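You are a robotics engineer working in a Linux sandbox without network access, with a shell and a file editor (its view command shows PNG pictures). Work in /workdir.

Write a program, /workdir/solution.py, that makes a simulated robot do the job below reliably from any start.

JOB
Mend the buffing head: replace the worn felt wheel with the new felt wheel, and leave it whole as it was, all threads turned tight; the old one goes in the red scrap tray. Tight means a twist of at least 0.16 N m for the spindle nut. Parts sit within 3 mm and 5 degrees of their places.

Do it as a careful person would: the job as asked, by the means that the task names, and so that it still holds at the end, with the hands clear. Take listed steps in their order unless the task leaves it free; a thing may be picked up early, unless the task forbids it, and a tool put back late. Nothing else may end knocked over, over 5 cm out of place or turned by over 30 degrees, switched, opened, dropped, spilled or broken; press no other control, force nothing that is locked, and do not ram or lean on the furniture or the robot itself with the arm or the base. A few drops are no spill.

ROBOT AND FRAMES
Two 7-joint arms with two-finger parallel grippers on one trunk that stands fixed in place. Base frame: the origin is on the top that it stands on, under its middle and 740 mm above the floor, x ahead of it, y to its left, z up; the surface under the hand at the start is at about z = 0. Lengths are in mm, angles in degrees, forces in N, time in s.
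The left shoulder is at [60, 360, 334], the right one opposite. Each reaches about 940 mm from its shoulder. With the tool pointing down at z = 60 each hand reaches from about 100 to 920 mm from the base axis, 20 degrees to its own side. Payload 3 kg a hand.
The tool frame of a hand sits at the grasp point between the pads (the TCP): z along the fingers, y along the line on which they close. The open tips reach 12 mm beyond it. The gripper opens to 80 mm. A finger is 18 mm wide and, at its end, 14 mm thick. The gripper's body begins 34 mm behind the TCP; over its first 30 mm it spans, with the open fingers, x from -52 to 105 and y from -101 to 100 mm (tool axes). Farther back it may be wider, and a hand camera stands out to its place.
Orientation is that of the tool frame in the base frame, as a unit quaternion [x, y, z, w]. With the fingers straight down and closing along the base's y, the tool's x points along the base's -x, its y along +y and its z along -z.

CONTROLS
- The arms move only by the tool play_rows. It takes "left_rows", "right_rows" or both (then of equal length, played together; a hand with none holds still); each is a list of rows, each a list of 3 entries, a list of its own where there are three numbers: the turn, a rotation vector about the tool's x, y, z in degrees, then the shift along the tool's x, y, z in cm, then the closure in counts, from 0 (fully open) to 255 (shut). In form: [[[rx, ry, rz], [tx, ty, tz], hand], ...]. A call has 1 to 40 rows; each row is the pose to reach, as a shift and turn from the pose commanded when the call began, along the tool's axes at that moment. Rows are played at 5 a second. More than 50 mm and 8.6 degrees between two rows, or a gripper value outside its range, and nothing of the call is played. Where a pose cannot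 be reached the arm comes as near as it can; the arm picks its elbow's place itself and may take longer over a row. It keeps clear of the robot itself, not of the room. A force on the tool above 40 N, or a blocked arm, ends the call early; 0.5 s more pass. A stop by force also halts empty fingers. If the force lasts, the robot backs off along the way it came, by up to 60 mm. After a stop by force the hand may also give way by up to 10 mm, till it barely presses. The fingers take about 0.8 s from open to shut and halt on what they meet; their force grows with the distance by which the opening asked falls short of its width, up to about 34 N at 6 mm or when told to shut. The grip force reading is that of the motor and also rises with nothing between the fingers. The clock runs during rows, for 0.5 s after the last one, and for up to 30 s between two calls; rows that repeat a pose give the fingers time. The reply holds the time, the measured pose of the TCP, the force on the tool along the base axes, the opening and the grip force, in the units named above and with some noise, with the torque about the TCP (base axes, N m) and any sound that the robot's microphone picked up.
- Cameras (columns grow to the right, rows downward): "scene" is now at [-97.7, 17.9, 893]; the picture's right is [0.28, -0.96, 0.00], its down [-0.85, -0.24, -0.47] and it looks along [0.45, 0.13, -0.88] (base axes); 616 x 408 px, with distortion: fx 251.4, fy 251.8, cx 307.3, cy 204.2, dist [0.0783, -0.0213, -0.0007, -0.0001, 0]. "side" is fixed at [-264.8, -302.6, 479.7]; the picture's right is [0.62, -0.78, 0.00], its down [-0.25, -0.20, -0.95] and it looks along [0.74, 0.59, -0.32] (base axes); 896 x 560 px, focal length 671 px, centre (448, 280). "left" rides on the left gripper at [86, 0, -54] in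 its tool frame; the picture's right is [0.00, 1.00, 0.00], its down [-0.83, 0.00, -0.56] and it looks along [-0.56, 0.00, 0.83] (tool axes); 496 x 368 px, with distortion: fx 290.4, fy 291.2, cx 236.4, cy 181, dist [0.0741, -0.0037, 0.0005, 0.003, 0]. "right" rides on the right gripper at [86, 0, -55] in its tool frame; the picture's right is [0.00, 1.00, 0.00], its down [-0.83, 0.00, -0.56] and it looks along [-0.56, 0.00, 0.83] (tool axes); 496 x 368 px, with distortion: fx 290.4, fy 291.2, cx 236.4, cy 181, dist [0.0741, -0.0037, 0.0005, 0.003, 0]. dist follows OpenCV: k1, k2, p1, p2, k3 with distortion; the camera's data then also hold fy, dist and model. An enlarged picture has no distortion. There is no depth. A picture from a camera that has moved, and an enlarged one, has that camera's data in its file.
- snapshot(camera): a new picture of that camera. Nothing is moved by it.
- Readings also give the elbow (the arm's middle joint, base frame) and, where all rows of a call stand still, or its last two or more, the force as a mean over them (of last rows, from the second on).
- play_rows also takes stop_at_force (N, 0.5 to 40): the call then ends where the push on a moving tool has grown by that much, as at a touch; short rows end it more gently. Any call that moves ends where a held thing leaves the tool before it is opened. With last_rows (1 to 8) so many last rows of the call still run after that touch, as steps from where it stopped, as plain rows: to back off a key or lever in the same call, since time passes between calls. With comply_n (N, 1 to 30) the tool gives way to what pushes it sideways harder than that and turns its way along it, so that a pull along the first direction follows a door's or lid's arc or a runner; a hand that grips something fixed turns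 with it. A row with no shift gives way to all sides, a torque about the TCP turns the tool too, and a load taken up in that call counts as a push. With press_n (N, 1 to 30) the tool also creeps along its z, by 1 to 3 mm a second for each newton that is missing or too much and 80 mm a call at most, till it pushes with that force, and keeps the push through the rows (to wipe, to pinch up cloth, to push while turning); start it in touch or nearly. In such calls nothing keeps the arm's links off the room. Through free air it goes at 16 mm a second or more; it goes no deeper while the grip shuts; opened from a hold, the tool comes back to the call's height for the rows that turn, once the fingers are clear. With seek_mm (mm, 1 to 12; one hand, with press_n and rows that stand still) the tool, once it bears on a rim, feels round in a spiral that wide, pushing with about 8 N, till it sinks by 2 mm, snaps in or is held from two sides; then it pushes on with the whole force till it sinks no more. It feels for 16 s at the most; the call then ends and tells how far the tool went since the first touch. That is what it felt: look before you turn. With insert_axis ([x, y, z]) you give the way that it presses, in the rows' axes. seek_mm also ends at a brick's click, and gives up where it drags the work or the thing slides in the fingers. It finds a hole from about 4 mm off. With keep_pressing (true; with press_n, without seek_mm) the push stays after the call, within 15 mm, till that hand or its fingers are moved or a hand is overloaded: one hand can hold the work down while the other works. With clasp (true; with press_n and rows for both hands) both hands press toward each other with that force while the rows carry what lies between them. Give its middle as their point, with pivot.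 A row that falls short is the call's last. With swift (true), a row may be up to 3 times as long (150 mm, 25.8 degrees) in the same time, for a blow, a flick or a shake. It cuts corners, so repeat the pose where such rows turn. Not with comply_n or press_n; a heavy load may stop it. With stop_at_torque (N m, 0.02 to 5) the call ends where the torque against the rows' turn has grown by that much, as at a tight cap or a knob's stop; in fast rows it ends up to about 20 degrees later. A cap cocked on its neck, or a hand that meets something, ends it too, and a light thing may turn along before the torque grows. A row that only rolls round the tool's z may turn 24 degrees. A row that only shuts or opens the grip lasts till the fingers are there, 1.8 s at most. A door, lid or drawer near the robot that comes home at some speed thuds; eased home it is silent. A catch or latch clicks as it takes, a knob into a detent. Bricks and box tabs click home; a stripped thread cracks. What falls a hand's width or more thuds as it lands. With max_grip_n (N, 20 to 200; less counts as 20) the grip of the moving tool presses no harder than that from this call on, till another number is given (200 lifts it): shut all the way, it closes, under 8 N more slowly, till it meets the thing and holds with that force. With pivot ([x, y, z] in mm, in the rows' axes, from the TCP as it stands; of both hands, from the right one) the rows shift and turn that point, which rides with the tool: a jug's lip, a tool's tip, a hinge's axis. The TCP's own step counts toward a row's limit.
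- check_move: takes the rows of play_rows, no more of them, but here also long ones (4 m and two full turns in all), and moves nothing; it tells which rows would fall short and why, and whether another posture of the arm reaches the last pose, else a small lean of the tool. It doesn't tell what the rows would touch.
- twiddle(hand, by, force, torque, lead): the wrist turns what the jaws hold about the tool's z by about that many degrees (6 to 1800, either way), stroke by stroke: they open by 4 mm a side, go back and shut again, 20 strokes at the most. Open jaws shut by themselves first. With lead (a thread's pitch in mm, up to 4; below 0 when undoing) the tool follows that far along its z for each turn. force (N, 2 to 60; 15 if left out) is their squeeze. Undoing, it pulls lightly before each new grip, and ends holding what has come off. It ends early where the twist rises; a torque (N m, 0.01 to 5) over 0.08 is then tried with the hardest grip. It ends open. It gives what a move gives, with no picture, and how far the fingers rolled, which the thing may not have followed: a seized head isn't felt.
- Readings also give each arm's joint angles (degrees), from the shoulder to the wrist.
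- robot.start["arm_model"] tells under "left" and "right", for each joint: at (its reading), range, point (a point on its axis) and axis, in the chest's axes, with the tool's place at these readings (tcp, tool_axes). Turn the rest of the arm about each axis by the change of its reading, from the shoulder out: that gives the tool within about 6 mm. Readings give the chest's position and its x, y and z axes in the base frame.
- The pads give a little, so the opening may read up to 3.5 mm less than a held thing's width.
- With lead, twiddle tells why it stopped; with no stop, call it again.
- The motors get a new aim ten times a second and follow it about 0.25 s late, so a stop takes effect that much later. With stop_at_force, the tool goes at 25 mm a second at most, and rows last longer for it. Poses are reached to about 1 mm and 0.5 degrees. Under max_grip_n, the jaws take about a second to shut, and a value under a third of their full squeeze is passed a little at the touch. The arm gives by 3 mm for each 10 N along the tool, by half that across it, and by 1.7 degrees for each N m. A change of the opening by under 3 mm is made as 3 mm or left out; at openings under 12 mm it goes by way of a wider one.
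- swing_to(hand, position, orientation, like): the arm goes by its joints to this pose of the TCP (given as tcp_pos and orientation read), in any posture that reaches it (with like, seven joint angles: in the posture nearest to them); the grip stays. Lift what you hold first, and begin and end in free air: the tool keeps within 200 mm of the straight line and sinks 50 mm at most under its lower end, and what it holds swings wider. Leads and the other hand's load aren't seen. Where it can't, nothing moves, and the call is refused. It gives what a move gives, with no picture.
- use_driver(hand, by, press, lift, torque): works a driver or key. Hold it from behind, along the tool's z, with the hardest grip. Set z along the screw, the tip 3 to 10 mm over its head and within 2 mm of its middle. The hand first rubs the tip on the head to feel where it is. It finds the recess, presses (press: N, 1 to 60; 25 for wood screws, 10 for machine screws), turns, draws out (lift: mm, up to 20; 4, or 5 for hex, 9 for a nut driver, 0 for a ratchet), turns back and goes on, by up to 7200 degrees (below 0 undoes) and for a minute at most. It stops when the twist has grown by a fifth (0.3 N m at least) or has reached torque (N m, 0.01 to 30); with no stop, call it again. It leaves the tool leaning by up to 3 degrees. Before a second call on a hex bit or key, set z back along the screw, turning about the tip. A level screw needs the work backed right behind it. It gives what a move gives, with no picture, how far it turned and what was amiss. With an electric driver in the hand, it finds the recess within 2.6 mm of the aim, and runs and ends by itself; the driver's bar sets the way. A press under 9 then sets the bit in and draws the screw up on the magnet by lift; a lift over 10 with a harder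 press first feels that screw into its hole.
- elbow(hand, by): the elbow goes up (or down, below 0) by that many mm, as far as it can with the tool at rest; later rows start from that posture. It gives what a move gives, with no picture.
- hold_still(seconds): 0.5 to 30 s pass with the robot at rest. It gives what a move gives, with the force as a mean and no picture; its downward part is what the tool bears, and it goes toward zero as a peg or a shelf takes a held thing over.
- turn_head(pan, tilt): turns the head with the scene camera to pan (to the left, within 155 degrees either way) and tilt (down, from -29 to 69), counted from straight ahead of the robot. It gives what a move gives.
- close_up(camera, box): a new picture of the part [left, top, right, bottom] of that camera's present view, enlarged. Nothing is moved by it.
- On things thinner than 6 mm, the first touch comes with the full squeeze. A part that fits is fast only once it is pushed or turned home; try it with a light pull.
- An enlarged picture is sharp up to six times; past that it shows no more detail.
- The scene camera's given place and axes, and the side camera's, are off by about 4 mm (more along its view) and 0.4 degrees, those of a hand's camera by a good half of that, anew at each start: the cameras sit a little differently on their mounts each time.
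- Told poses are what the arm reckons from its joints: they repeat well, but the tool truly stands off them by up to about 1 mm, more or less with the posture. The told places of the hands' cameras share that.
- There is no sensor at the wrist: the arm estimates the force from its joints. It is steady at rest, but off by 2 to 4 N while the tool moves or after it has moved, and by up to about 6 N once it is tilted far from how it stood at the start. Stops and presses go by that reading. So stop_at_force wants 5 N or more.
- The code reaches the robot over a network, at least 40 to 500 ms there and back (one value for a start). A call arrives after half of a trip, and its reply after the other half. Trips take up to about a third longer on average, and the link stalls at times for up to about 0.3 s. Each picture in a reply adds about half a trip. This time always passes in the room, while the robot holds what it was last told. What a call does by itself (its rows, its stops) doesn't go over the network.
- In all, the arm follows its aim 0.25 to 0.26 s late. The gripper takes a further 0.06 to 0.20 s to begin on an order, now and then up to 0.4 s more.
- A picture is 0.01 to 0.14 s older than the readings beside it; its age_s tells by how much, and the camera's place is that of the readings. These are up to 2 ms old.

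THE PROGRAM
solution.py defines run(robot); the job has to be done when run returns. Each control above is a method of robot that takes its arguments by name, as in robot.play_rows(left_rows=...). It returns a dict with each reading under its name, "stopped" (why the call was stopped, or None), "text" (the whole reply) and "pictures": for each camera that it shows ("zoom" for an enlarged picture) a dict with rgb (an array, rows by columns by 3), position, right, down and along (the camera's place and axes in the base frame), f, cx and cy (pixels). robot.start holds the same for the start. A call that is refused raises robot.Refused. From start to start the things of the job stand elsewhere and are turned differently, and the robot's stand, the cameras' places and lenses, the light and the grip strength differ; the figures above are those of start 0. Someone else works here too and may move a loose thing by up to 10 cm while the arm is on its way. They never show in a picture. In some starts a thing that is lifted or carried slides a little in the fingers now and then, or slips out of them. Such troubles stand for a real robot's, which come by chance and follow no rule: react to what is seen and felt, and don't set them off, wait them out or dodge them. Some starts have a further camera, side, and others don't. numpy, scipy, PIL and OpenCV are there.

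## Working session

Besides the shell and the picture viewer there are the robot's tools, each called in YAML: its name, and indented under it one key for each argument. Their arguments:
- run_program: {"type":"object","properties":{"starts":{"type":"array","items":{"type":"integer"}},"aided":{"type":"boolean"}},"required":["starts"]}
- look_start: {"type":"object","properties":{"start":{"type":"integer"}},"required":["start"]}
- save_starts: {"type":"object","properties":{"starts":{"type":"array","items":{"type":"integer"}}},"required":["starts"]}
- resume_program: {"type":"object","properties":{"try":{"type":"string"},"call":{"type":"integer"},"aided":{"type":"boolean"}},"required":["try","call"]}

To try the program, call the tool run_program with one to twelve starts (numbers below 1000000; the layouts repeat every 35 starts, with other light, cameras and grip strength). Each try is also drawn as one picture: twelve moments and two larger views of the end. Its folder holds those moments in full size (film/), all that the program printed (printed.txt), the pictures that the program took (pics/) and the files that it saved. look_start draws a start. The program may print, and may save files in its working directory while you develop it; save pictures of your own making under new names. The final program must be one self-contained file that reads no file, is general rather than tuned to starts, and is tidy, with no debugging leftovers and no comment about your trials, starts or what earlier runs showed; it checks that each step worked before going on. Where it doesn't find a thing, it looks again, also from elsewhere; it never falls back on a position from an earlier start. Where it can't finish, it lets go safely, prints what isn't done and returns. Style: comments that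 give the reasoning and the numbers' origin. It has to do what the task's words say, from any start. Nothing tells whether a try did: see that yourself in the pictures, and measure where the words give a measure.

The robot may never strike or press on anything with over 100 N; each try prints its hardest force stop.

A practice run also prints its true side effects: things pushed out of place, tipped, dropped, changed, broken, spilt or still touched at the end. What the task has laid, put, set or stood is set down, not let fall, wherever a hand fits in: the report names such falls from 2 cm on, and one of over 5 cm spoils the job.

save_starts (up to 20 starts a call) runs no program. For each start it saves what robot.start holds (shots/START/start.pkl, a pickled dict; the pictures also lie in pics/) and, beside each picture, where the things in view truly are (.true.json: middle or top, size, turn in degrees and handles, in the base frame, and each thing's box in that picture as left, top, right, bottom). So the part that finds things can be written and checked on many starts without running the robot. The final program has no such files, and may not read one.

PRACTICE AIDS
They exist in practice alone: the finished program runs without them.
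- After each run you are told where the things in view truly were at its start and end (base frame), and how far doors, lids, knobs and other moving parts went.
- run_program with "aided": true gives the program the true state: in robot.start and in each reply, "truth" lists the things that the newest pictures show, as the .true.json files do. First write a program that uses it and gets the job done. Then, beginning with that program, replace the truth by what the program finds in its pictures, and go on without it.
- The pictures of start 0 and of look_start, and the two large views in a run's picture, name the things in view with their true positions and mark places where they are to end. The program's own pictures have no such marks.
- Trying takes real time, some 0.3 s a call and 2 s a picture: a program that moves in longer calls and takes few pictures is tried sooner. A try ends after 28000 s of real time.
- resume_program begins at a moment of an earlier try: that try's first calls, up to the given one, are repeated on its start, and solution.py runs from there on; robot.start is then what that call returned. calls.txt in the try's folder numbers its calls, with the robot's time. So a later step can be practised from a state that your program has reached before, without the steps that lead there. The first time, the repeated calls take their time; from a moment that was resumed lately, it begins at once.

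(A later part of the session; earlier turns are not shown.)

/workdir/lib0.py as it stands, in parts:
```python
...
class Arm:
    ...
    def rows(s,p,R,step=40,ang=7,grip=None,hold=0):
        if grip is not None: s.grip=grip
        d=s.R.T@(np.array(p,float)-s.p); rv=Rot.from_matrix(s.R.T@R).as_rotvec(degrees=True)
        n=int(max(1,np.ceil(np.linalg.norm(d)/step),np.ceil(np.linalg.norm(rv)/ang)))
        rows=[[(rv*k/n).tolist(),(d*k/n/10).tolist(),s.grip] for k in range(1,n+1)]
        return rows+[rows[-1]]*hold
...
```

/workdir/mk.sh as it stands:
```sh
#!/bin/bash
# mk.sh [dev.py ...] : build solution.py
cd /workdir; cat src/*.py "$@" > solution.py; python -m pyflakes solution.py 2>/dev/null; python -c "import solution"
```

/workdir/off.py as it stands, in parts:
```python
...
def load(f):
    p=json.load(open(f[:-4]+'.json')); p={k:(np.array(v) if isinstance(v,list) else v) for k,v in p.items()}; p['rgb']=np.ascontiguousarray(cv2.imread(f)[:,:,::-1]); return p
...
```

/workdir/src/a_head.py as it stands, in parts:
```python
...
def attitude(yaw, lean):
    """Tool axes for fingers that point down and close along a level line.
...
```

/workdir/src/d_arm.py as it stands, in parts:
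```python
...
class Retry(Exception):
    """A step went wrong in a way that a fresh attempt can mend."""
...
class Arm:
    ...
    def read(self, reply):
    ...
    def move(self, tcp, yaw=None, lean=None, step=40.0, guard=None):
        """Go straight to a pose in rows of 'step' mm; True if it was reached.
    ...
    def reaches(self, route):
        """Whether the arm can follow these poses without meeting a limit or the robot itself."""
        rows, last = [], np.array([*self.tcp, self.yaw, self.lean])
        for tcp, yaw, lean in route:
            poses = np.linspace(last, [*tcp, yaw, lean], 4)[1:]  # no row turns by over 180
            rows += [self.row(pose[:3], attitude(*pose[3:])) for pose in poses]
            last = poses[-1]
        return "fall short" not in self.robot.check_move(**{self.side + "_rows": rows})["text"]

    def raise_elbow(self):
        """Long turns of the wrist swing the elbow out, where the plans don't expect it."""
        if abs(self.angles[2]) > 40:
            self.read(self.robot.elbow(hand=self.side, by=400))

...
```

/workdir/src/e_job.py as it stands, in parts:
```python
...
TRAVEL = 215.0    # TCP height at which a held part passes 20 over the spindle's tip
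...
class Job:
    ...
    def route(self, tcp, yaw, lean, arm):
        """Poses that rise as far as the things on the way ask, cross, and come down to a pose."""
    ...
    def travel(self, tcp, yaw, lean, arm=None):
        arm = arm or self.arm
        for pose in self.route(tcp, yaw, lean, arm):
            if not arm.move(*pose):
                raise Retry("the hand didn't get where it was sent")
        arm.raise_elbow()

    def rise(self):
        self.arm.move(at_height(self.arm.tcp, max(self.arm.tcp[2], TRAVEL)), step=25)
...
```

```bash
cd /workdir && cut -c1-250 runs/015_start17/printed.txt | sed -n '20,48p'; echo; grep -E '^#|l move.*\[-?[0-9]+, -?[0-9]+, -?[0-9]+, |TEXT|choose|again' runs/015_start1/printed.txt | cut -c1-200 | sed -n '14,90p'; python - <<'E'
import pickle; d=pickle.load(open('shots/1/start.pkl','rb')); print(d['arm_model']['left']['range'],d['arm_model']['right']['range'])
E
```

```text
   #18   r move [265.1, 258.8, 198.3] -> err [0.1, 0.1, -0.3] yaw 71.8 lean 0.2 F [1.1, 0.2, 0.7] w 51.5  
   #19   r move [265.1, 258.8, 178.3] -> err [-0.7, 0.1, 0.4] yaw 71.8 lean 0.0 F [1.2, -1.0, 0.6] w 51.5  
   #20 twiddle {'by': -1800, 'lead': -1.25} {'stopped': None, 't': 168.5, 'fingers rolled': -940.0, 'strokes': 6} tcp [265.3, 259.2, 181.2] w 48.3 J [22, 46, 60, 100, -47, 61, -193]
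   #21   r move [265.3, 259.2, 215.0] -> err [-0.3, 0.3, 0.1] yaw 292.4 lean -0.4 F [-0.4, -0.3, -0.8] w 48.3  [21, 44, 63, 99, -44, 65, -195]
   #22   r move [265.1, 258.8, 215.0] -> err [0.2, 0.2, -0.3] yaw 71.8 lean -0.1 F [0.2, -0.8, 1.2] w 48.3  [48, 27, 26, 102, -14, 54, 9]
   #24 FIT nut dof1 from [265.1, 258.8, 184.8] -> [265.1, 258.8, 182.4] pitch 0.0 contrast 0.52 shows True | truth ([265.0, 260.0, 175.0], 0)
   #25   r move [265.1, 258.8, 201.4] -> err [0.1, -0.4, 0.1] yaw 71.9 lean -0.1 F [1.8, -1.3, -0.4] w 51.3  
   #26   r move [265.1, 258.8, 181.4] -> err [-0.2, -0.0, 0.2] yaw 71.8 lean 0.1 F [0.9, -0.2, -1.6] w 51.3  
      #27 STOP it has come off its thread and is still held
   #27 twiddle {'by': -1800, 'lead': -1.25} {'stopped': 'it has come off its thread and is still held', 't': 217.4, 'fingers rolled': -580.0, 'strokes': 4} tcp [265.0, 259.4, 188.5] w 31.3 J [22, 45, 60, 100, -45, 61, -194]
#27 t=217 slide [205.0, 3]
   #28   r move [265.0, 259.4, 206.0] -> err [0.1, 0.2, 0.0] yaw 291.8 lean 0.0 F [0.1, -0.1, -1.1] w 31.3  
#28 t=219 park ['nut', 'right', 0]
      #29 TEXT right hand would fall short: row 6, 7, 8, 9, 10, 11, 12 (row 6: joint 2, 7 at its end (1 is at the shoulder); short by 30.0 mm and 101.0 degrees; another posture of the arm reaches the last pose)
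      #30 TEXT right hand would fall short: row 6, 7, 8, 9, 10, 11, 12 (row 6: joint 2, 7 at its end (1 is at the shoulder); short by 31.0 mm and 97.0 degrees; another posture of the arm reaches the last pose)
      #31 TEXT right hand would fall short: row 6, 7, 8, 9, 10, 11, 12 (row 6: joint 1, 7 at its end (1 is at the shoulder); short by 29.0 mm and 116.0 degrees; another posture of the arm reaches the last pose)
      #32 TEXT right hand would fall short: row 6, 7, 8, 9, 10, 11, 12 (row 6: joint 2, 7 at its end (1 is at the shoulder); short by 36.0 mm and 102.0 degrees; another posture of the arm reaches the last pose)
      #33 TEXT right hand would fall short: row 6, 7, 8, 9, 10, 11, 12 (row 6: joint 2, 7 at its end (1 is at the shoulder); short by 32.0 mm and 96.0 degrees; another posture of the arm reaches the last pose)
      #34 TEXT right hand would fall short: row 6, 7, 8, 9, 10, 11, 12 (row 6: joint 2, 7 at its end (1 is at the shoulder); short by 36.0 mm and 98.0 degrees; another posture of the arm reaches the last pose)
      #35 TEXT right hand would fall short: row 6, 7, 8, 9, 10, 11, 12, 13, 14, 15 (row 6: joint 7 at its end (1 is at the shoulder); short by 45.0 mm and 136.0 degrees; another posture of the arm reaches the last p
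      #36 TEXT right hand would fall short: row 6, 7, 8, 9, 10, 11, 12 (row 6: joint 2, 7 at its end (1 is at the shoulder); short by 33.0 mm and 116.0 degrees; another posture of the arm reaches the last pose)
      #37 TEXT right hand would fall short: row 6, 7, 8, 9, 10, 11, 12 (row 6: joint 2, 7 at its end (1 is at the shoulder); short by 35.0 mm and 112.0 degrees; another posture of the arm reaches the last pose)
      #38 TEXT right hand would fall short: row 6, 7, 8, 9, 10, 11, 12 (row 6: joint 7 at its end (1 is at the shoulder); short by 41.0 mm and 102.0 degrees; another posture of the arm reaches the last pose)
      #39 TEXT right hand would fall short: row 6, 7, 8, 9, 10, 11, 12 (row 6: joint 2, 7 at its end (1 is at the shoulder); short by 41.0 mm and 98.0 degrees; another posture of the arm reaches the last pose)
      #40 TEXT right hand would fall short: row 6, 7, 8, 9, 10, 11, 12 (row 6: joint 1, 7 at its end (1 is at the shoulder); short by 33.0 mm and 130.0 degrees; another posture of the arm reaches the last pose)
   #40 choose ['right', 0.0, 'nut'] -> None
Stopped at the spindle nut: there is no free place to put it.
Not done: take off the spindle nut; take off the clamping flange; take off the cotton mop; take off the spacer collar; take off the worn felt wheel; scrap the worn felt wheel; fit the new felt wheel; fit the spacer collar; fit the cotton mop; fit the
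      #41 STOP stopped in row 7 (right hand): the force on the tool changed by as much as was asked; the commanded pose now lies on the row's line, as far along as t

   #33 choose ['right', 0.14, 'nut'] -> [[180.0, 108.0, 0.0], 180.6]
      #36 TEXT right hand out of reach, approached as far as the arm can: row 1
#42 t=229 take_off ['flange']
#48 t=240 slide [205.0, 3]
#49 t=242 park ['flange', 'right', 0]
   #50 choose ['right', -0.2, 'flange'] -> [[396.0, 36.0, 0.0], -25.33]
#58 t=256 take_off ['mop']
#64 t=266 slide [205.0, 3]
#65 t=269 park ['mop', 'right', 0]
   #66 choose ['right', -0.22, 'mop'] -> [[372.0, -84.0, 0.0], 41.48]
#74 t=282 take_off ['collar']
   #76 choose ['left', 38.0, 'worn'] -> [[365.4, 209.4, 98.0], -26.24]
   #77   l move [367.2, 208.5, 215.0] -> err [0.2, -0.0, -0.8] yaw -26.5 lean 38.2 F [2.3, -2.0, 1.7] w 80.2  [-6, -1, 32, 137, 0, 82, 0]
#82 t=296 slide [205.0, 3]
#83 t=299 park ['collar', 'left', 38.0]
   #84 choose ['left', 37.86, 'collar'] -> [[372.0, 372.0, 0.0], 17.2]
   #85   l move [365.6, 208.9, 215.0] -> err [0.0, 0.1, -0.2] yaw -26.3 lean 37.9 F [2.8, -2.5, 1.5] w 22.8  [-5, -2, 31, 138, 1, 82, -1]
   #86   l move [372.0, 372.0, 215.0] -> err [0.6, 0.1, 1.2] yaw 16.8 lean 37.8 F [2.3, -2.5, 2.5] w 23.2  [-20, -7, 14, 144, 8, 81, 7]
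#92 t=311 take_off ['worn']
   #93   l move [366.5, 209.3, 215.0] -> err [-0.0, 0.6, 0.9] yaw -26.3 lean 37.9 F [3.2, -1.6, 2.4] w 37.6  [-6, -2, 32, 138, 1, 82, -1]
#98 t=322 slide [205.0, 3]
#99 t=327 scrap []
   #100 choose ['left', 28.0, 'worn'] -> [[221.5, 275.0, 7.0], -12.73]
   #101   l move [366.5, 208.7, 215.0] -> err [-0.3, 0.1, 0.0] yaw -26.1 lean 38.3 F [2.6, -1.5, 1.8] w 55.1  [-5, -2, 31, 138, 1, 82, 0]
   #102   l move [309.3, 255.2, 215.0] -> err [0.5, 0.9, -0.5] yaw -13.0 lean 27.5 F [1.9, -2.1, 1.8] w 55.1  [-8, -24, 29, 157, 14, 73, -4]
   #104   l move [221.5, 275.0, 215.0] -> err [-0.7, -0.5, 1.0] yaw -12.6 lean 28.2 F [1.7, -2.0, 2.3] w 55.1  [0, -44, 26, 171, 19, 81, -6]
#109 t=340 put_in_tray ['worn']
#109 t=340 put_on ['new']
   #110 choose ['left', 38.0, 'new'] -> [[273.5, 5.6, 0.0], -58.93]
#110 t=340 pick ['new', [273.5, 5.6, 0.0], -58.93, 38.0]
   #112   l move [273.5, 5.6, 215.0] -> err [0.4, 0.5, 1.4] yaw -59.2 lean 38.1 F [1.9, -2.7, 1.7] w 76.0  [-54, -27, 108, 122, 18, 89, -18]
      #113 TEXT left hand out of reach, approached as far as the arm can: row 1
#120 t=355 thread ['new']
   #121   l move [366.5, 209.3, 215.0] -> err [-1.3, 0.0, -1.3] yaw -26.0 lean 37.9 F [1.3, -2.3, 2.4] w 54.7  [-89, 4, 115, 138, -2, 82, 2]
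      #122 TEXT left hand out of reach, approached as far as the arm can: row 1
#125 t=360 slide [113.51, 8.0]
   #128   l move [364.8, 209.2, 215.0] -> err [0.2, 0.4, 0.4] yaw -26.4 lean 37.5 F [2.4, -2.9, 3.9] w 69.5  [-86, 6, 113, 138, -4, 82, 4]
   #129   l move [366.5, 209.3, 215.0] -> err [-0.0, -0.3, 0.4] yaw -26.4 lean 38.1 F [2.3, -3.0, 2.4] w 69.5  [-86, 4, 112, 138, -3, 82, 3]
      #130 TEXT left hand out of reach, approached as far as the arm can: row 1
#132 t=370 put_on ['collar']
   #133 choose ['left', 38.0, 'collar'] -> [[371.7, 372.1, 0.0], 17.23]
#133 t=370 pick ['collar', [371.7, 372.1, 0.0], 17.23, 38.0]
   #135   l move [371.7, 372.1, 215.0] -> err [-0.8, 0.2, -1.3] yaw 17.6 lean 38.1 F [2.5, -2.0, 3.1] w 43.7  [-114, 22, 107, 144, -9, 81, 24]
      #136 TEXT left hand out of reach, approached as far as the arm can: row 1
#143 t=384 thread ['collar']
   #144   l move [366.5, 209.3, 215.0] -> err [-0.1, -0.8, -0.7] yaw -26.3 lean 38.2 F [2.9, -1.2, 2.4] w 22.8  [-95, 2, 121, 138, -2, 82, 2]
      #145 TEXT left hand out of reach, approached as far as the arm can: row 1
#148 t=390 slide [133.23, 8.0]
   #151   l move [366.9, 208.9, 215.0] -> err [0.3, 0.6, -0.2] yaw -26.2 lean 37.7 F [1.6, -2.4, 1.5] w 37.6  [-93, 3, 120, 138, -2, 82, 2]
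   #152   l move [366.5, 209.3, 215.0] -> err [0.1, -0.6, -0.2] yaw -26.2 lean 38.5 F [1.9, -2.0, 2.2] w 37.6  [-93, 2, 120, 137, -1, 82, 2]
      #153 TEXT left hand out of reach, approached as far as the arm can: row 1
#155 t=398 put_on ['mop']
   #156   l move [390.0, 490.0, 400.0] -> err [0.0, 0.0, 0.1] yaw 0.2 lean -0.2 F [0.9, 0.5, 1.2] w 43.7  [-139, 59, 135, 141, -37, 89, 15]
      #157 TEXT left hand out of reach, approached as far as the arm can: row 1
   #158 choose ['right', 0, 'mop'] -> [[373.1, -84.3, 0.0], 41.35]
#158 t=402 pick ['mop', [373.1, -84.3, 0.0], 41.35, 0]
#167 t=417 thread ['mop']
      #169 TEXT right hand out of reach, approached as far as the arm can: row 1
#172 t=423 slide [146.51, 8.0]
#178 t=431 put_on ['flange']
   #179 choose ['right', 0, 'flange'] -> [[396.8, 34.6, 0.0], -10.5]
#179 t=431 pick ['flange', [396.8, 34.6, 0.0], -10.5, 0]
   #187 choose ['right', 0, 'flange'] -> [[340.4, 3.6, 0.0], 52.35]
#187 t=440 pick ['flange', [340.4, 3.6, 0.0], 52.35, 0]
#196 t=454 thread ['flange']
#200 t=458 slide [165.87, 3.0]
#206 t=464 put_on ['nut']
   #207 choose ['right', 0, 'nut'] -> [[182.7, 104.7, 0.0], 180.19]
#207 t=464 pick ['nut', [182.7, 104.7, 0.0], 180.19, 0]
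      #216 TEXT heard: thud
spindle nut: it has left the jaws; trying again
#216 t=479 free_hand ['nut']
#219 t=481 put_on ['nut']
   #220 choose ['right', 0, 'nut'] -> [[181.8, 115.0, 0.0], 180.6]
#220 t=481 pick ['nut', [181.8, 115.0, 0.0], 180.6, 0]
#229 t=492 thread ['nut']
#233 t=499 slide [184.63, 3.0]
[[-164.0, 164.0], [-99.0, 99.0], [-164.0, 164.0], [6.0, 174.0], [-164.0, 164.0], [-33.0, 179.0], [-209.0, 119.0]] [[-164.0, 164.0], [-99.0, 99.0], [-164.0, 164.0], [6.0, 174.0], [-164.0, 164.0], [-33.0, 179.0], [-209.0, 119.0]]
```

```bash
cd /workdir && python - <<'E'
p='src/d_arm.py'; s=open(p).read()
s=s.replace('''            poses = np.linspace(last, [*tcp, yaw, lean], 4)[1:]  # no row turns by over 180
            rows += [self.row(pose[:3], attitude(*pose[3:])) for pose in poses]
            last = poses[-1]
''','''            poses = np.linspace(last, [*tcp, yaw, lean], 7)[1:]
            rows += [self.row(pose[:3], attitude(*pose[3:])) for pose in poses]
            last = poses[-1]
        for before, row in zip(rows, rows[1:]):  # a long row's turn has to be counted on past 180
            turn = np.array(row[0])
            if np.linalg.norm(turn - before[0]) > 180:
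                row[0] = (turn * (1 - 360 / np.linalg.norm(turn))).tolist()
''')
s=s.replace('''        if abs(self.angles[2]) > 40:
''','''        if abs(np.sin(np.radians(self.angles[1:3])).prod()) > 0.25:  # some 80 mm off upright
''')
open(p,'w').write(s)
p='src/e_job.py'; s=open(p).read()
s=s.replace('''        for pose in self.route(tcp, yaw, lean, arm):
            if not arm.move(*pose):
                raise Retry("the hand didn't get where it was sent")
        arm.raise_elbow()
''','''        for pose in self.route(tcp, yaw, lean, arm):
            if arm.tcp[2] > TRAVEL - 15:
                arm.raise_elbow()
            if not arm.move(*pose):
                raise Retry("the hand didn't get where it was sent")
''')
open(p,'w').write(s)
E
./mk.sh dev.py
cat > sm.sh <<'E'
#!/bin/bash
# summary of runs
for d in "$@"; do echo "== $d"; grep -E 'FIT.*dof[23]|again|heard|Stopped|None$|TEXT|END|Error|slide|STOP' $d/printed.txt | grep -v 'row 1$' | awk '/slide/{sl=1} /FIT|again|END/{sl=0} {if($0~/STOP/){if(sl&&$0~/changed by/)printf "[stop]"; } else if($0!~/slide/) print}' | cut -c1-170; done
E
chmod +x sm.sh; ./sm.sh runs/015_start{1,3,28}
```

```text
== runs/015_start1
   #10 FIT nut dof2 from [366.0, 211.0, 177.0] -> [365.4, 209.4, 177.0] pitch 0.0 contrast 0.66 shows True | truth ([365.0, 210.0, 169.0], 0)
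      #29 TEXT right hand would fall short: row 6, 7, 8, 9, 10, 11, 12 (row 6: joint 2, 7 at its end (1 is at the shoulder); short by 18.0 mm and 105.0 degrees; another p
      #30 TEXT right hand would fall short: row 5, 6, 7, 8, 9, 10, 11, 12 (row 5: joint 7 at its end (1 is at the shoulder); short by 29.0 mm and 128.0 degrees; another p
      #31 TEXT right hand would fall short: row 6, 7, 8, 9, 10, 11, 12 (row 6: joint 2, 7 at its end (1 is at the shoulder); short by 15.0 mm and 90.0 degrees; another po
      #32 TEXT right hand would fall short: row 6, 7, 8, 9, 10, 11, 12 (row 6: joint 2, 7 at its end (1 is at the shoulder); short by 25.0 mm and 83.0 degrees; another po
[stop][stop][stop]   #79 FIT collar dof2 from [365.4, 209.4, 134.0] -> [364.7, 210.2, 134.0] pitch 0.0 contrast 0.71 shows True | truth ([365.0, 210.0, 126.0], 0)
[stop][stop]   #116 FIT new dof2 from [272.2, 8.7, 20.0] -> [272.2, 8.4, 20.0] pitch 0.0 contrast 0.94 shows True | truth ([273.0, 8.0, 10.0], 0)
   #123 FIT new dof3 from [364.0, 209.8, 217.0] -> [364.6, 209.5, 217.5] pitch -0.6 contrast 0.73 shows True | truth ([365.0, 209.0, 207.0], 1)
[stop]   #139 FIT collar dof2 from [372.9, 372.1, 16.0] -> [372.4, 372.2, 16.0] pitch 0.0 contrast 0.87 shows True | truth ([372.0, 372.0, 8.0], 0)
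   #146 FIT collar dof3 from [364.5, 209.5, 213.4] -> [363.5, 209.7, 214.2] pitch -0.8 contrast 0.73 shows True | truth ([364.0, 210.0, 206.0], 0)
[stop]   #163 FIT mop dof2 from [372.9, -84.3, 18.0] -> [372.5, -83.7, 18.0] pitch 0.0 contrast 0.77 shows True | truth ([372.0, -83.0, 9.0], 0)
   #170 FIT mop dof3 from [365.4, 209.9, 217.4] -> [364.9, 209.3, 217.9] pitch -0.4 contrast 0.66 shows True | truth ([365.0, 210.0, 209.0], 0)
   #184 FIT flange dof2 from [395.8, 35.8, 9.5] -> [388.6, 29.2, 9.5] pitch 0.0 contrast 0.26 shows False | truth ([345.0, 6.0, 5.0], 0)
   #192 FIT flange dof2 from [341.4, 2.7, 9.5] -> [340.8, 3.6, 9.5] pitch 0.0 contrast 0.87 shows True | truth ([341.0, 4.0, 5.0], 0)
   #198 FIT flange dof3 from [365.7, 209.7, 210.5] -> [366.2, 210.0, 209.6] pitch -0.3 contrast 0.64 shows True | truth ([366.0, 210.0, 205.0], 0)
   #212 FIT nut dof2 from [183.3, 109.3, 15.0] -> [181.7, 108.8, 15.0] pitch 0.0 contrast 0.69 shows True | truth ([181.0, 108.0, 8.0], 0)
      #216 TEXT heard: thud
spindle nut: it has left the jaws; trying again
   #225 FIT nut dof2 from [181.8, 115.2, 15.0] -> [180.1, 114.4, 15.0] pitch 0.0 contrast 0.71 shows True | truth ([180.0, 113.0, 8.0], 0)
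   #231 FIT nut dof3 from [366.0, 210.3, 217.6] -> [366.2, 210.0, 216.5] pitch -0.3 contrast 0.73 shows True | truth ([366.0, 210.0, 209.0], 0)
[stop]END t=686 calls=259
== runs/015_start3
   #10 FIT nut dof2 from [366.0, 209.0, 177.0] -> [365.1, 208.9, 177.0] pitch 0.0 contrast 0.57 shows True | truth ([365.0, 210.0, 169.0], 0)
      #29 TEXT right hand would fall short: row 6, 7, 8, 9, 10, 11, 12 (row 6: joint 2, 7 at its end (1 is at the shoulder); short by 18.0 mm and 101.0 degrees; another p
      #30 TEXT right hand would fall short: row 6, 7, 8, 9, 10, 11, 12 (row 6: joint 2, 7 at its end (1 is at the shoulder); short by 21.0 mm and 100.0 degrees; another p
      #31 TEXT right hand would fall short: row 6, 7, 8, 9, 10, 11, 12 (row 6: joint 2, 7 at its end (1 is at the shoulder); short by 22.0 mm and 100.0 degrees; another p
      #32 TEXT right hand would fall short: row 6, 7, 8, 9, 10, 11, 12 (row 6: joint 2, 7 at its end (1 is at the shoulder); short by 28.0 mm and 116.0 degrees; another p
      #33 TEXT right hand would fall short: row 6, 7, 8, 9, 10, 11, 12 (row 6: joint 2, 7 at its end (1 is at the shoulder); short by 26.0 mm and 98.0 degrees; another po
      #34 TEXT right hand would fall short: row 6, 7, 8, 9, 10, 11, 12 (row 6: joint 2, 7 at its end (1 is at the shoulder); short by 21.0 mm and 117.0 degrees; another p
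      #35 TEXT right hand would fall short: row 6, 7, 8, 9, 10, 11, 12 (row 6: joint 2, 7 at its end (1 is at the shoulder); short by 18.0 mm and 86.0 degrees; another po
      #36 TEXT right hand would fall short: row 6, 7, 8, 9, 10, 11, 12 (row 6: joint 2, 7 at its end (1 is at the shoulder); short by 29.0 mm and 98.0 degrees; another po
      #37 TEXT right hand would fall short: row 6, 7, 8, 9, 10, 11, 12 (row 6: joint 2, 7 at its end (1 is at the shoulder); short by 25.0 mm and 115.0 degrees; another p
[stop][stop][stop]   #84 FIT collar dof2 from [365.1, 208.9, 134.0] -> [365.5, 210.5, 134.0] pitch 0.0 contrast 0.65 shows True | truth ([365.0, 210.0, 126.0], 0)
[stop][stop]   #121 FIT new dof2 from [221.8, 169.7, 20.0] -> [221.7, 168.7, 20.0] pitch 0.0 contrast 0.82 shows True | truth ([221.0, 169.0, 10.0], 0)
   #127 FIT new dof3 from [366.7, 211.0, 218.2] -> [366.7, 211.0, 219.0] pitch -0.2 contrast 0.72 shows True | truth ([367.0, 211.0, 208.0], 0)
[stop]   #141 FIT collar dof2 from [300.8, -58.5, 16.0] -> [301.0, -59.3, 16.0] pitch 0.0 contrast 0.86 shows True | truth ([300.0, -59.0, 8.0], 0)
   #147 FIT collar dof3 from [365.0, 211.3, 213.7] -> [364.5, 211.7, 214.8] pitch -0.6 contrast 0.73 shows True | truth ([365.0, 212.0, 206.0], 0)
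[stop]   #162 FIT mop dof2 from [469.0, -60.2, 18.0] -> [462.2, -56.8, 18.0] pitch 0.0 contrast 0.21 shows False | truth ([548.0, -115.0, 9.0], 0)
   #170 FIT mop dof2 from [548.1, -116.0, 18.0] -> [547.4, -115.7, 18.0] pitch 0.0 contrast 0.68 shows True | truth ([548.0, -115.0, 9.0], 0)
   #176 FIT mop dof3 from [364.5, 208.9, 217.0] -> [364.7, 208.4, 217.8] pitch -0.5 contrast 0.63 shows True | truth ([365.0, 210.0, 208.0], 1)
[stop][stop]   #192 FIT flange dof2 from [372.6, 35.2, 9.5] -> [372.5, 35.9, 9.5] pitch 0.0 contrast 0.74 shows True | truth ([372.0, 37.0, 5.0], 0)
   #198 FIT flange dof3 from [365.9, 209.7, 210.8] -> [366.2, 209.1, 209.3] pitch -0.4 contrast 0.56 shows True | truth ([366.0, 210.0, 205.0], 0)
   #213 FIT nut dof2 from [206.5, 34.0, 15.0] -> [205.5, 35.1, 15.0] pitch 0.0 contrast 0.61 shows True | truth ([204.0, 36.0, 8.0], 0)
   #219 FIT nut dof3 from [364.9, 209.5, 216.6] -> [365.8, 209.8, 217.2] pitch -0.3 contrast 0.69 shows True | truth ([366.0, 210.0, 209.0], 0)
END t=677 calls=245
== runs/015_start28
   #10 FIT nut dof2 from [365.0, 210.0, 177.0] -> [365.0, 209.1, 177.0] pitch 0.0 contrast 0.63 shows True | truth ([365.0, 210.0, 169.0], 0)
      #29 TEXT right hand would fall short: row 6, 7, 8, 9, 10, 11, 12 (row 6: joint 2, 7 at its end (1 is at the shoulder); short by 17.0 mm and 103.0 degrees; another p
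      #30 TEXT right hand would fall short: row 6, 7, 8, 9, 10, 11, 12 (row 6: joint 2, 7 at its end (1 is at the shoulder); short by 15.0 mm and 91.0 degrees; another po
      #31 TEXT right hand would fall short: row 5, 6, 7, 8, 9, 10, 11, 12 (row 5: joint 7 at its end (1 is at the shoulder); short by 30.0 mm and 139.0 degrees; another p
      #32 TEXT right hand would fall short: row 6, 7, 8, 9, 10, 11, 12 (row 6: joint 2, 7 at its end (1 is at the shoulder); short by 20.0 mm and 86.0 degrees; another po
      #33 TEXT right hand would fall short: row 6, 7, 8, 9, 10, 11, 12 (row 6: joint 2, 7 at its end (1 is at the shoulder); short by 19.0 mm and 119.0 degrees; another p
      #34 TEXT right hand would fall short: row 6, 7, 8, 9, 10, 11, 12 (row 6: joint 2, 7 at its end (1 is at the shoulder); short by 12.0 mm and 76.0 degrees; another po
[stop][stop][stop]   #81 FIT collar dof2 from [365.0, 209.1, 134.0] -> [365.0, 210.2, 134.0] pitch 0.0 contrast 0.53 shows True | truth ([365.0, 210.0, 126.0], 0)
spacer collar: it has left the jaws; trying again
[stop][stop]   #127 FIT new dof2 from [330.5, -25.0, 20.0] -> [330.8, -25.5, 20.0] pitch 0.0 contrast 0.77 shows True | truth ([331.0, -25.0, 10.0], 0)
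new felt wheel: it has left the jaws; trying again
   #140 FIT new dof2 from [341.1, -22.6, 20.0] -> [341.4, -23.1, 20.0] pitch 0.0 contrast 0.76 shows True | truth ([342.0, -23.0, 10.0], 0)
   #146 FIT new dof3 from [364.7, 210.1, 217.5] -> [364.4, 210.1, 218.5] pitch -1.1 contrast 0.70 shows True | truth ([365.0, 210.0, 208.0], 0)
[stop]   #160 FIT collar dof2 from [397.0, 371.8, 16.0] -> [397.1, 372.0, 16.0] pitch 0.0 contrast 0.72 shows True | truth ([397.0, 372.0, 8.0], 0)
   #166 FIT collar dof3 from [365.6, 209.7, 213.9] -> [364.7, 210.1, 213.8] pitch -0.9 contrast 0.66 shows True | truth ([365.0, 210.0, 206.0], 0)
[stop]   #181 FIT mop dof2 from [444.7, -84.2, 18.0] -> [445.0, -84.2, 18.0] pitch 0.0 contrast 0.72 shows True | truth ([445.0, -84.0, 9.0], 0)
      #185 TEXT heard: thud
cotton mop: it has left the jaws; trying again
   #194 FIT mop dof2 from [435.0, -51.0, 18.0] -> [434.7, -51.6, 18.0] pitch 0.0 contrast 0.74 shows True | truth ([435.0, -51.0, 9.0], 0)
   #200 FIT mop dof3 from [366.3, 209.4, 219.0] -> [366.2, 209.1, 219.6] pitch -0.6 contrast 0.66 shows True | truth ([366.0, 210.0, 211.0], 0)
[stop]   #214 FIT flange dof2 from [443.4, 60.4, 9.5] -> [443.2, 60.1, 9.5] pitch 0.0 contrast 0.90 shows True | truth ([444.0, 61.0, 5.0], 0)
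   #220 FIT flange dof3 from [364.4, 209.4, 210.0] -> [365.6, 210.3, 209.1] pitch -2.0 contrast 0.61 shows True | truth ([365.0, 210.0, 205.0], 1)
   #235 FIT nut dof2 from [181.4, 133.2, 15.0] -> [180.5, 133.7, 15.0] pitch 0.0 contrast 0.66 shows True | truth ([181.0, 133.0, 8.0], 0)
   #241 FIT nut dof3 from [364.5, 209.6, 216.2] -> [364.8, 209.6, 216.4] pitch -0.7 contrast 0.70 shows True | truth ([365.0, 210.0, 210.0], 0)
[stop]END t=713 calls=267
```

```bash
cd /workdir && ls && wc -l src/*.py dev.py solution.py && cat mk.sh sm.sh && cat src/a_head.py
```

```text
dev.py
f2.py
f3.py
last.sh
lib0.py
m.py
mk.sh
off.py
old
pics
runs
shots
sm.sh
solution.py
src
start0
t1.py
t2.py
t3.py
t4.py
t5.py
t6.py
t7.py
tab.py
v
x1.py
   116 src/a_head.py
   265 src/b_see.py
    91 src/c_bench.py
   184 src/d_arm.py
   507 src/e_job.py
    54 dev.py
  1217 solution.py
  2434 total
#!/bin/bash
# mk.sh [dev.py ...] : build solution.py
cd /workdir; cat src/*.py "$@" > solution.py; python -m pyflakes solution.py 2>/dev/null; python -c "import solution"
#!/bin/bash
# summary of runs
for d in "$@"; do echo "== $d"; grep -E 'FIT.*dof[23]|again|heard|Stopped|None$|TEXT|END|Error|slide|STOP' $d/printed.txt | grep -v 'row 1$' | awk '/slide/{sl=1} /FIT|again|END/{sl=0} {if($0~/STOP/){if(sl&&$0~/changed by/)printf "[stop]"; } else if($0!~/slide/) print}' | cut -c1-170; done
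"""Mend the buffing head.

The spindle carries, from the top: nut, flange, mop, collar and the worn wheel.
The first four are parked on free bench, the worn wheel goes into the red tray,
the new wheel takes its place and the rest go back in reverse order.

Lengths are in mm, angles in degrees, forces in N, all in the base frame.
"""
import contextlib
import itertools
from dataclasses import dataclass

import cv2
import numpy as np
from scipy.optimize import minimize
from scipy.spatial.transform import Rotation

UP = np.array([0.0, 0.0, 1.0])


class Stuck(Exception):
    """A step can't be done; the text says why."""


# ------------------------------------------------------------ the job's things

@dataclass(frozen=True)
class Part:
    """A chamfered ring that goes on the spindle. The sizes are measured on the parts."""
    name: str
    colour: str
    radius: float
    height: float
    chamfer: float
    bore: float          # radius of the hole
    bore_chamfer: float
    seat: float          # height of its underside when it is home on the spindle
    side: str            # the hand that takes it off and puts it on
    lean: float          # that hand's lean from the vertical

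    @property
    def slack(self):
        """How far over its seat it may be measured and still count as home.

        Only the shaft's shoulder could hold it up; under that it slides freely.
        """
        return np.clip((SHOULDER - self.seat) / 2, 3, 8)


# The palm begins 34 behind the TCP, so an upright hand would land on the spindle
# before it reached the collar or a wheel. Leaning by 38, it passes with 6 to spare.
LEAN = 38.0
NUT = Part("spindle nut", "black", 15.8, 15, 0.9, 4.2, 1.1, 162, "right", 0)
FLANGE = Part("clamping flange", "steel", 20, 9.5, 1.1, 5.25, 1.0, 152, "right", 0)
MOP = Part("cotton mop", "yellow", 28.8, 18, 1.2, 5.25, 1.5, 134, "right", 0)
COLLAR = Part("spacer collar", "brass", 12, 16, 0.8, 5.25, 1.0, 118, "left", LEAN)
WORN = Part("worn felt wheel", "brown", 28, 20, 1.0, 5.25, 1.5, 98, "left", LEAN)
NEW = Part("new felt wheel", "cream", 28, 20, 1.0, 5.25, 1.5, 98, "left", LEAN)

TIP = 177.5       # height of the spindle's tip
SHOULDER = 157.0  # where its thread ends and the 10 mm shaft begins
PITCH = 1.25      # the thread is M8
# The head as upright cylinders (radius, top). The first encloses its square foot.
FOOT, HOUSING, STACK = (92, 8), (54, 78), (30, TIP)
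TRAY_SIZE = np.array([130.0, 110.0])
TRAY_RIM, TRAY_FLOOR = 30.0, 4.0


# -------------------------------------------------------------------- geometry

def heading(yaw):
    """Level unit vector(s) at this angle from the base's x."""
    yaw = np.radians(yaw)
    return np.stack([np.cos(yaw), np.sin(yaw), 0 * yaw], -1)


def at_height(point, z):
    return np.array([point[0], point[1], z], float)


def attitude(yaw, lean):
    """Tool axes for fingers that point down and close along a level line.

    The hand leans toward heading(yaw). Its camera is on the opposite side, so a
    lean raises it, and at about 35 it looks straight down.
    """
    angles = np.stack(np.broadcast_arrays(yaw, np.add(lean, 180.0)), -1)
    return Rotation.from_euler("ZY", angles, degrees=True).as_matrix()


def circle(radius, z=0.0, count=24):
    return radius * heading(np.arange(count) * 360.0 / count) + z * UP


def cylinder(base, radius, height):
    return base + np.vstack([circle(radius), circle(radius, height)])


def block(xs, ys, zs):
    return np.array(list(itertools.product(xs, ys, zs)), float)


def finger_outlines(opening):
    """Both fingers in the tool frame: the pad, then the shank that slopes outward."""
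    y = opening / 2
    pad = block((-9, 9), (y, y + 7, y + 14), (12, -5))
    shank = block((-9, 9), (y + 26,), (-25, -34))
    finger = np.vstack([pad, shank])
    return finger, finger * [1, -1, 1]


# The rest of the hand in the tool frame: palm, plug box, camera and wrist flange.
HAND_BODY = np.vstack([block((-20, 20), np.linspace(-102, 102, 13), (-34, -70, -105)),
                       block((-52, -36), (-25, 0, 25), (-45, -65, -85)),
                       block((78, 95, 112), (-13, 13), (-42, -80)),
                       circle(45, -105, 12), circle(45, -150, 12)])
```

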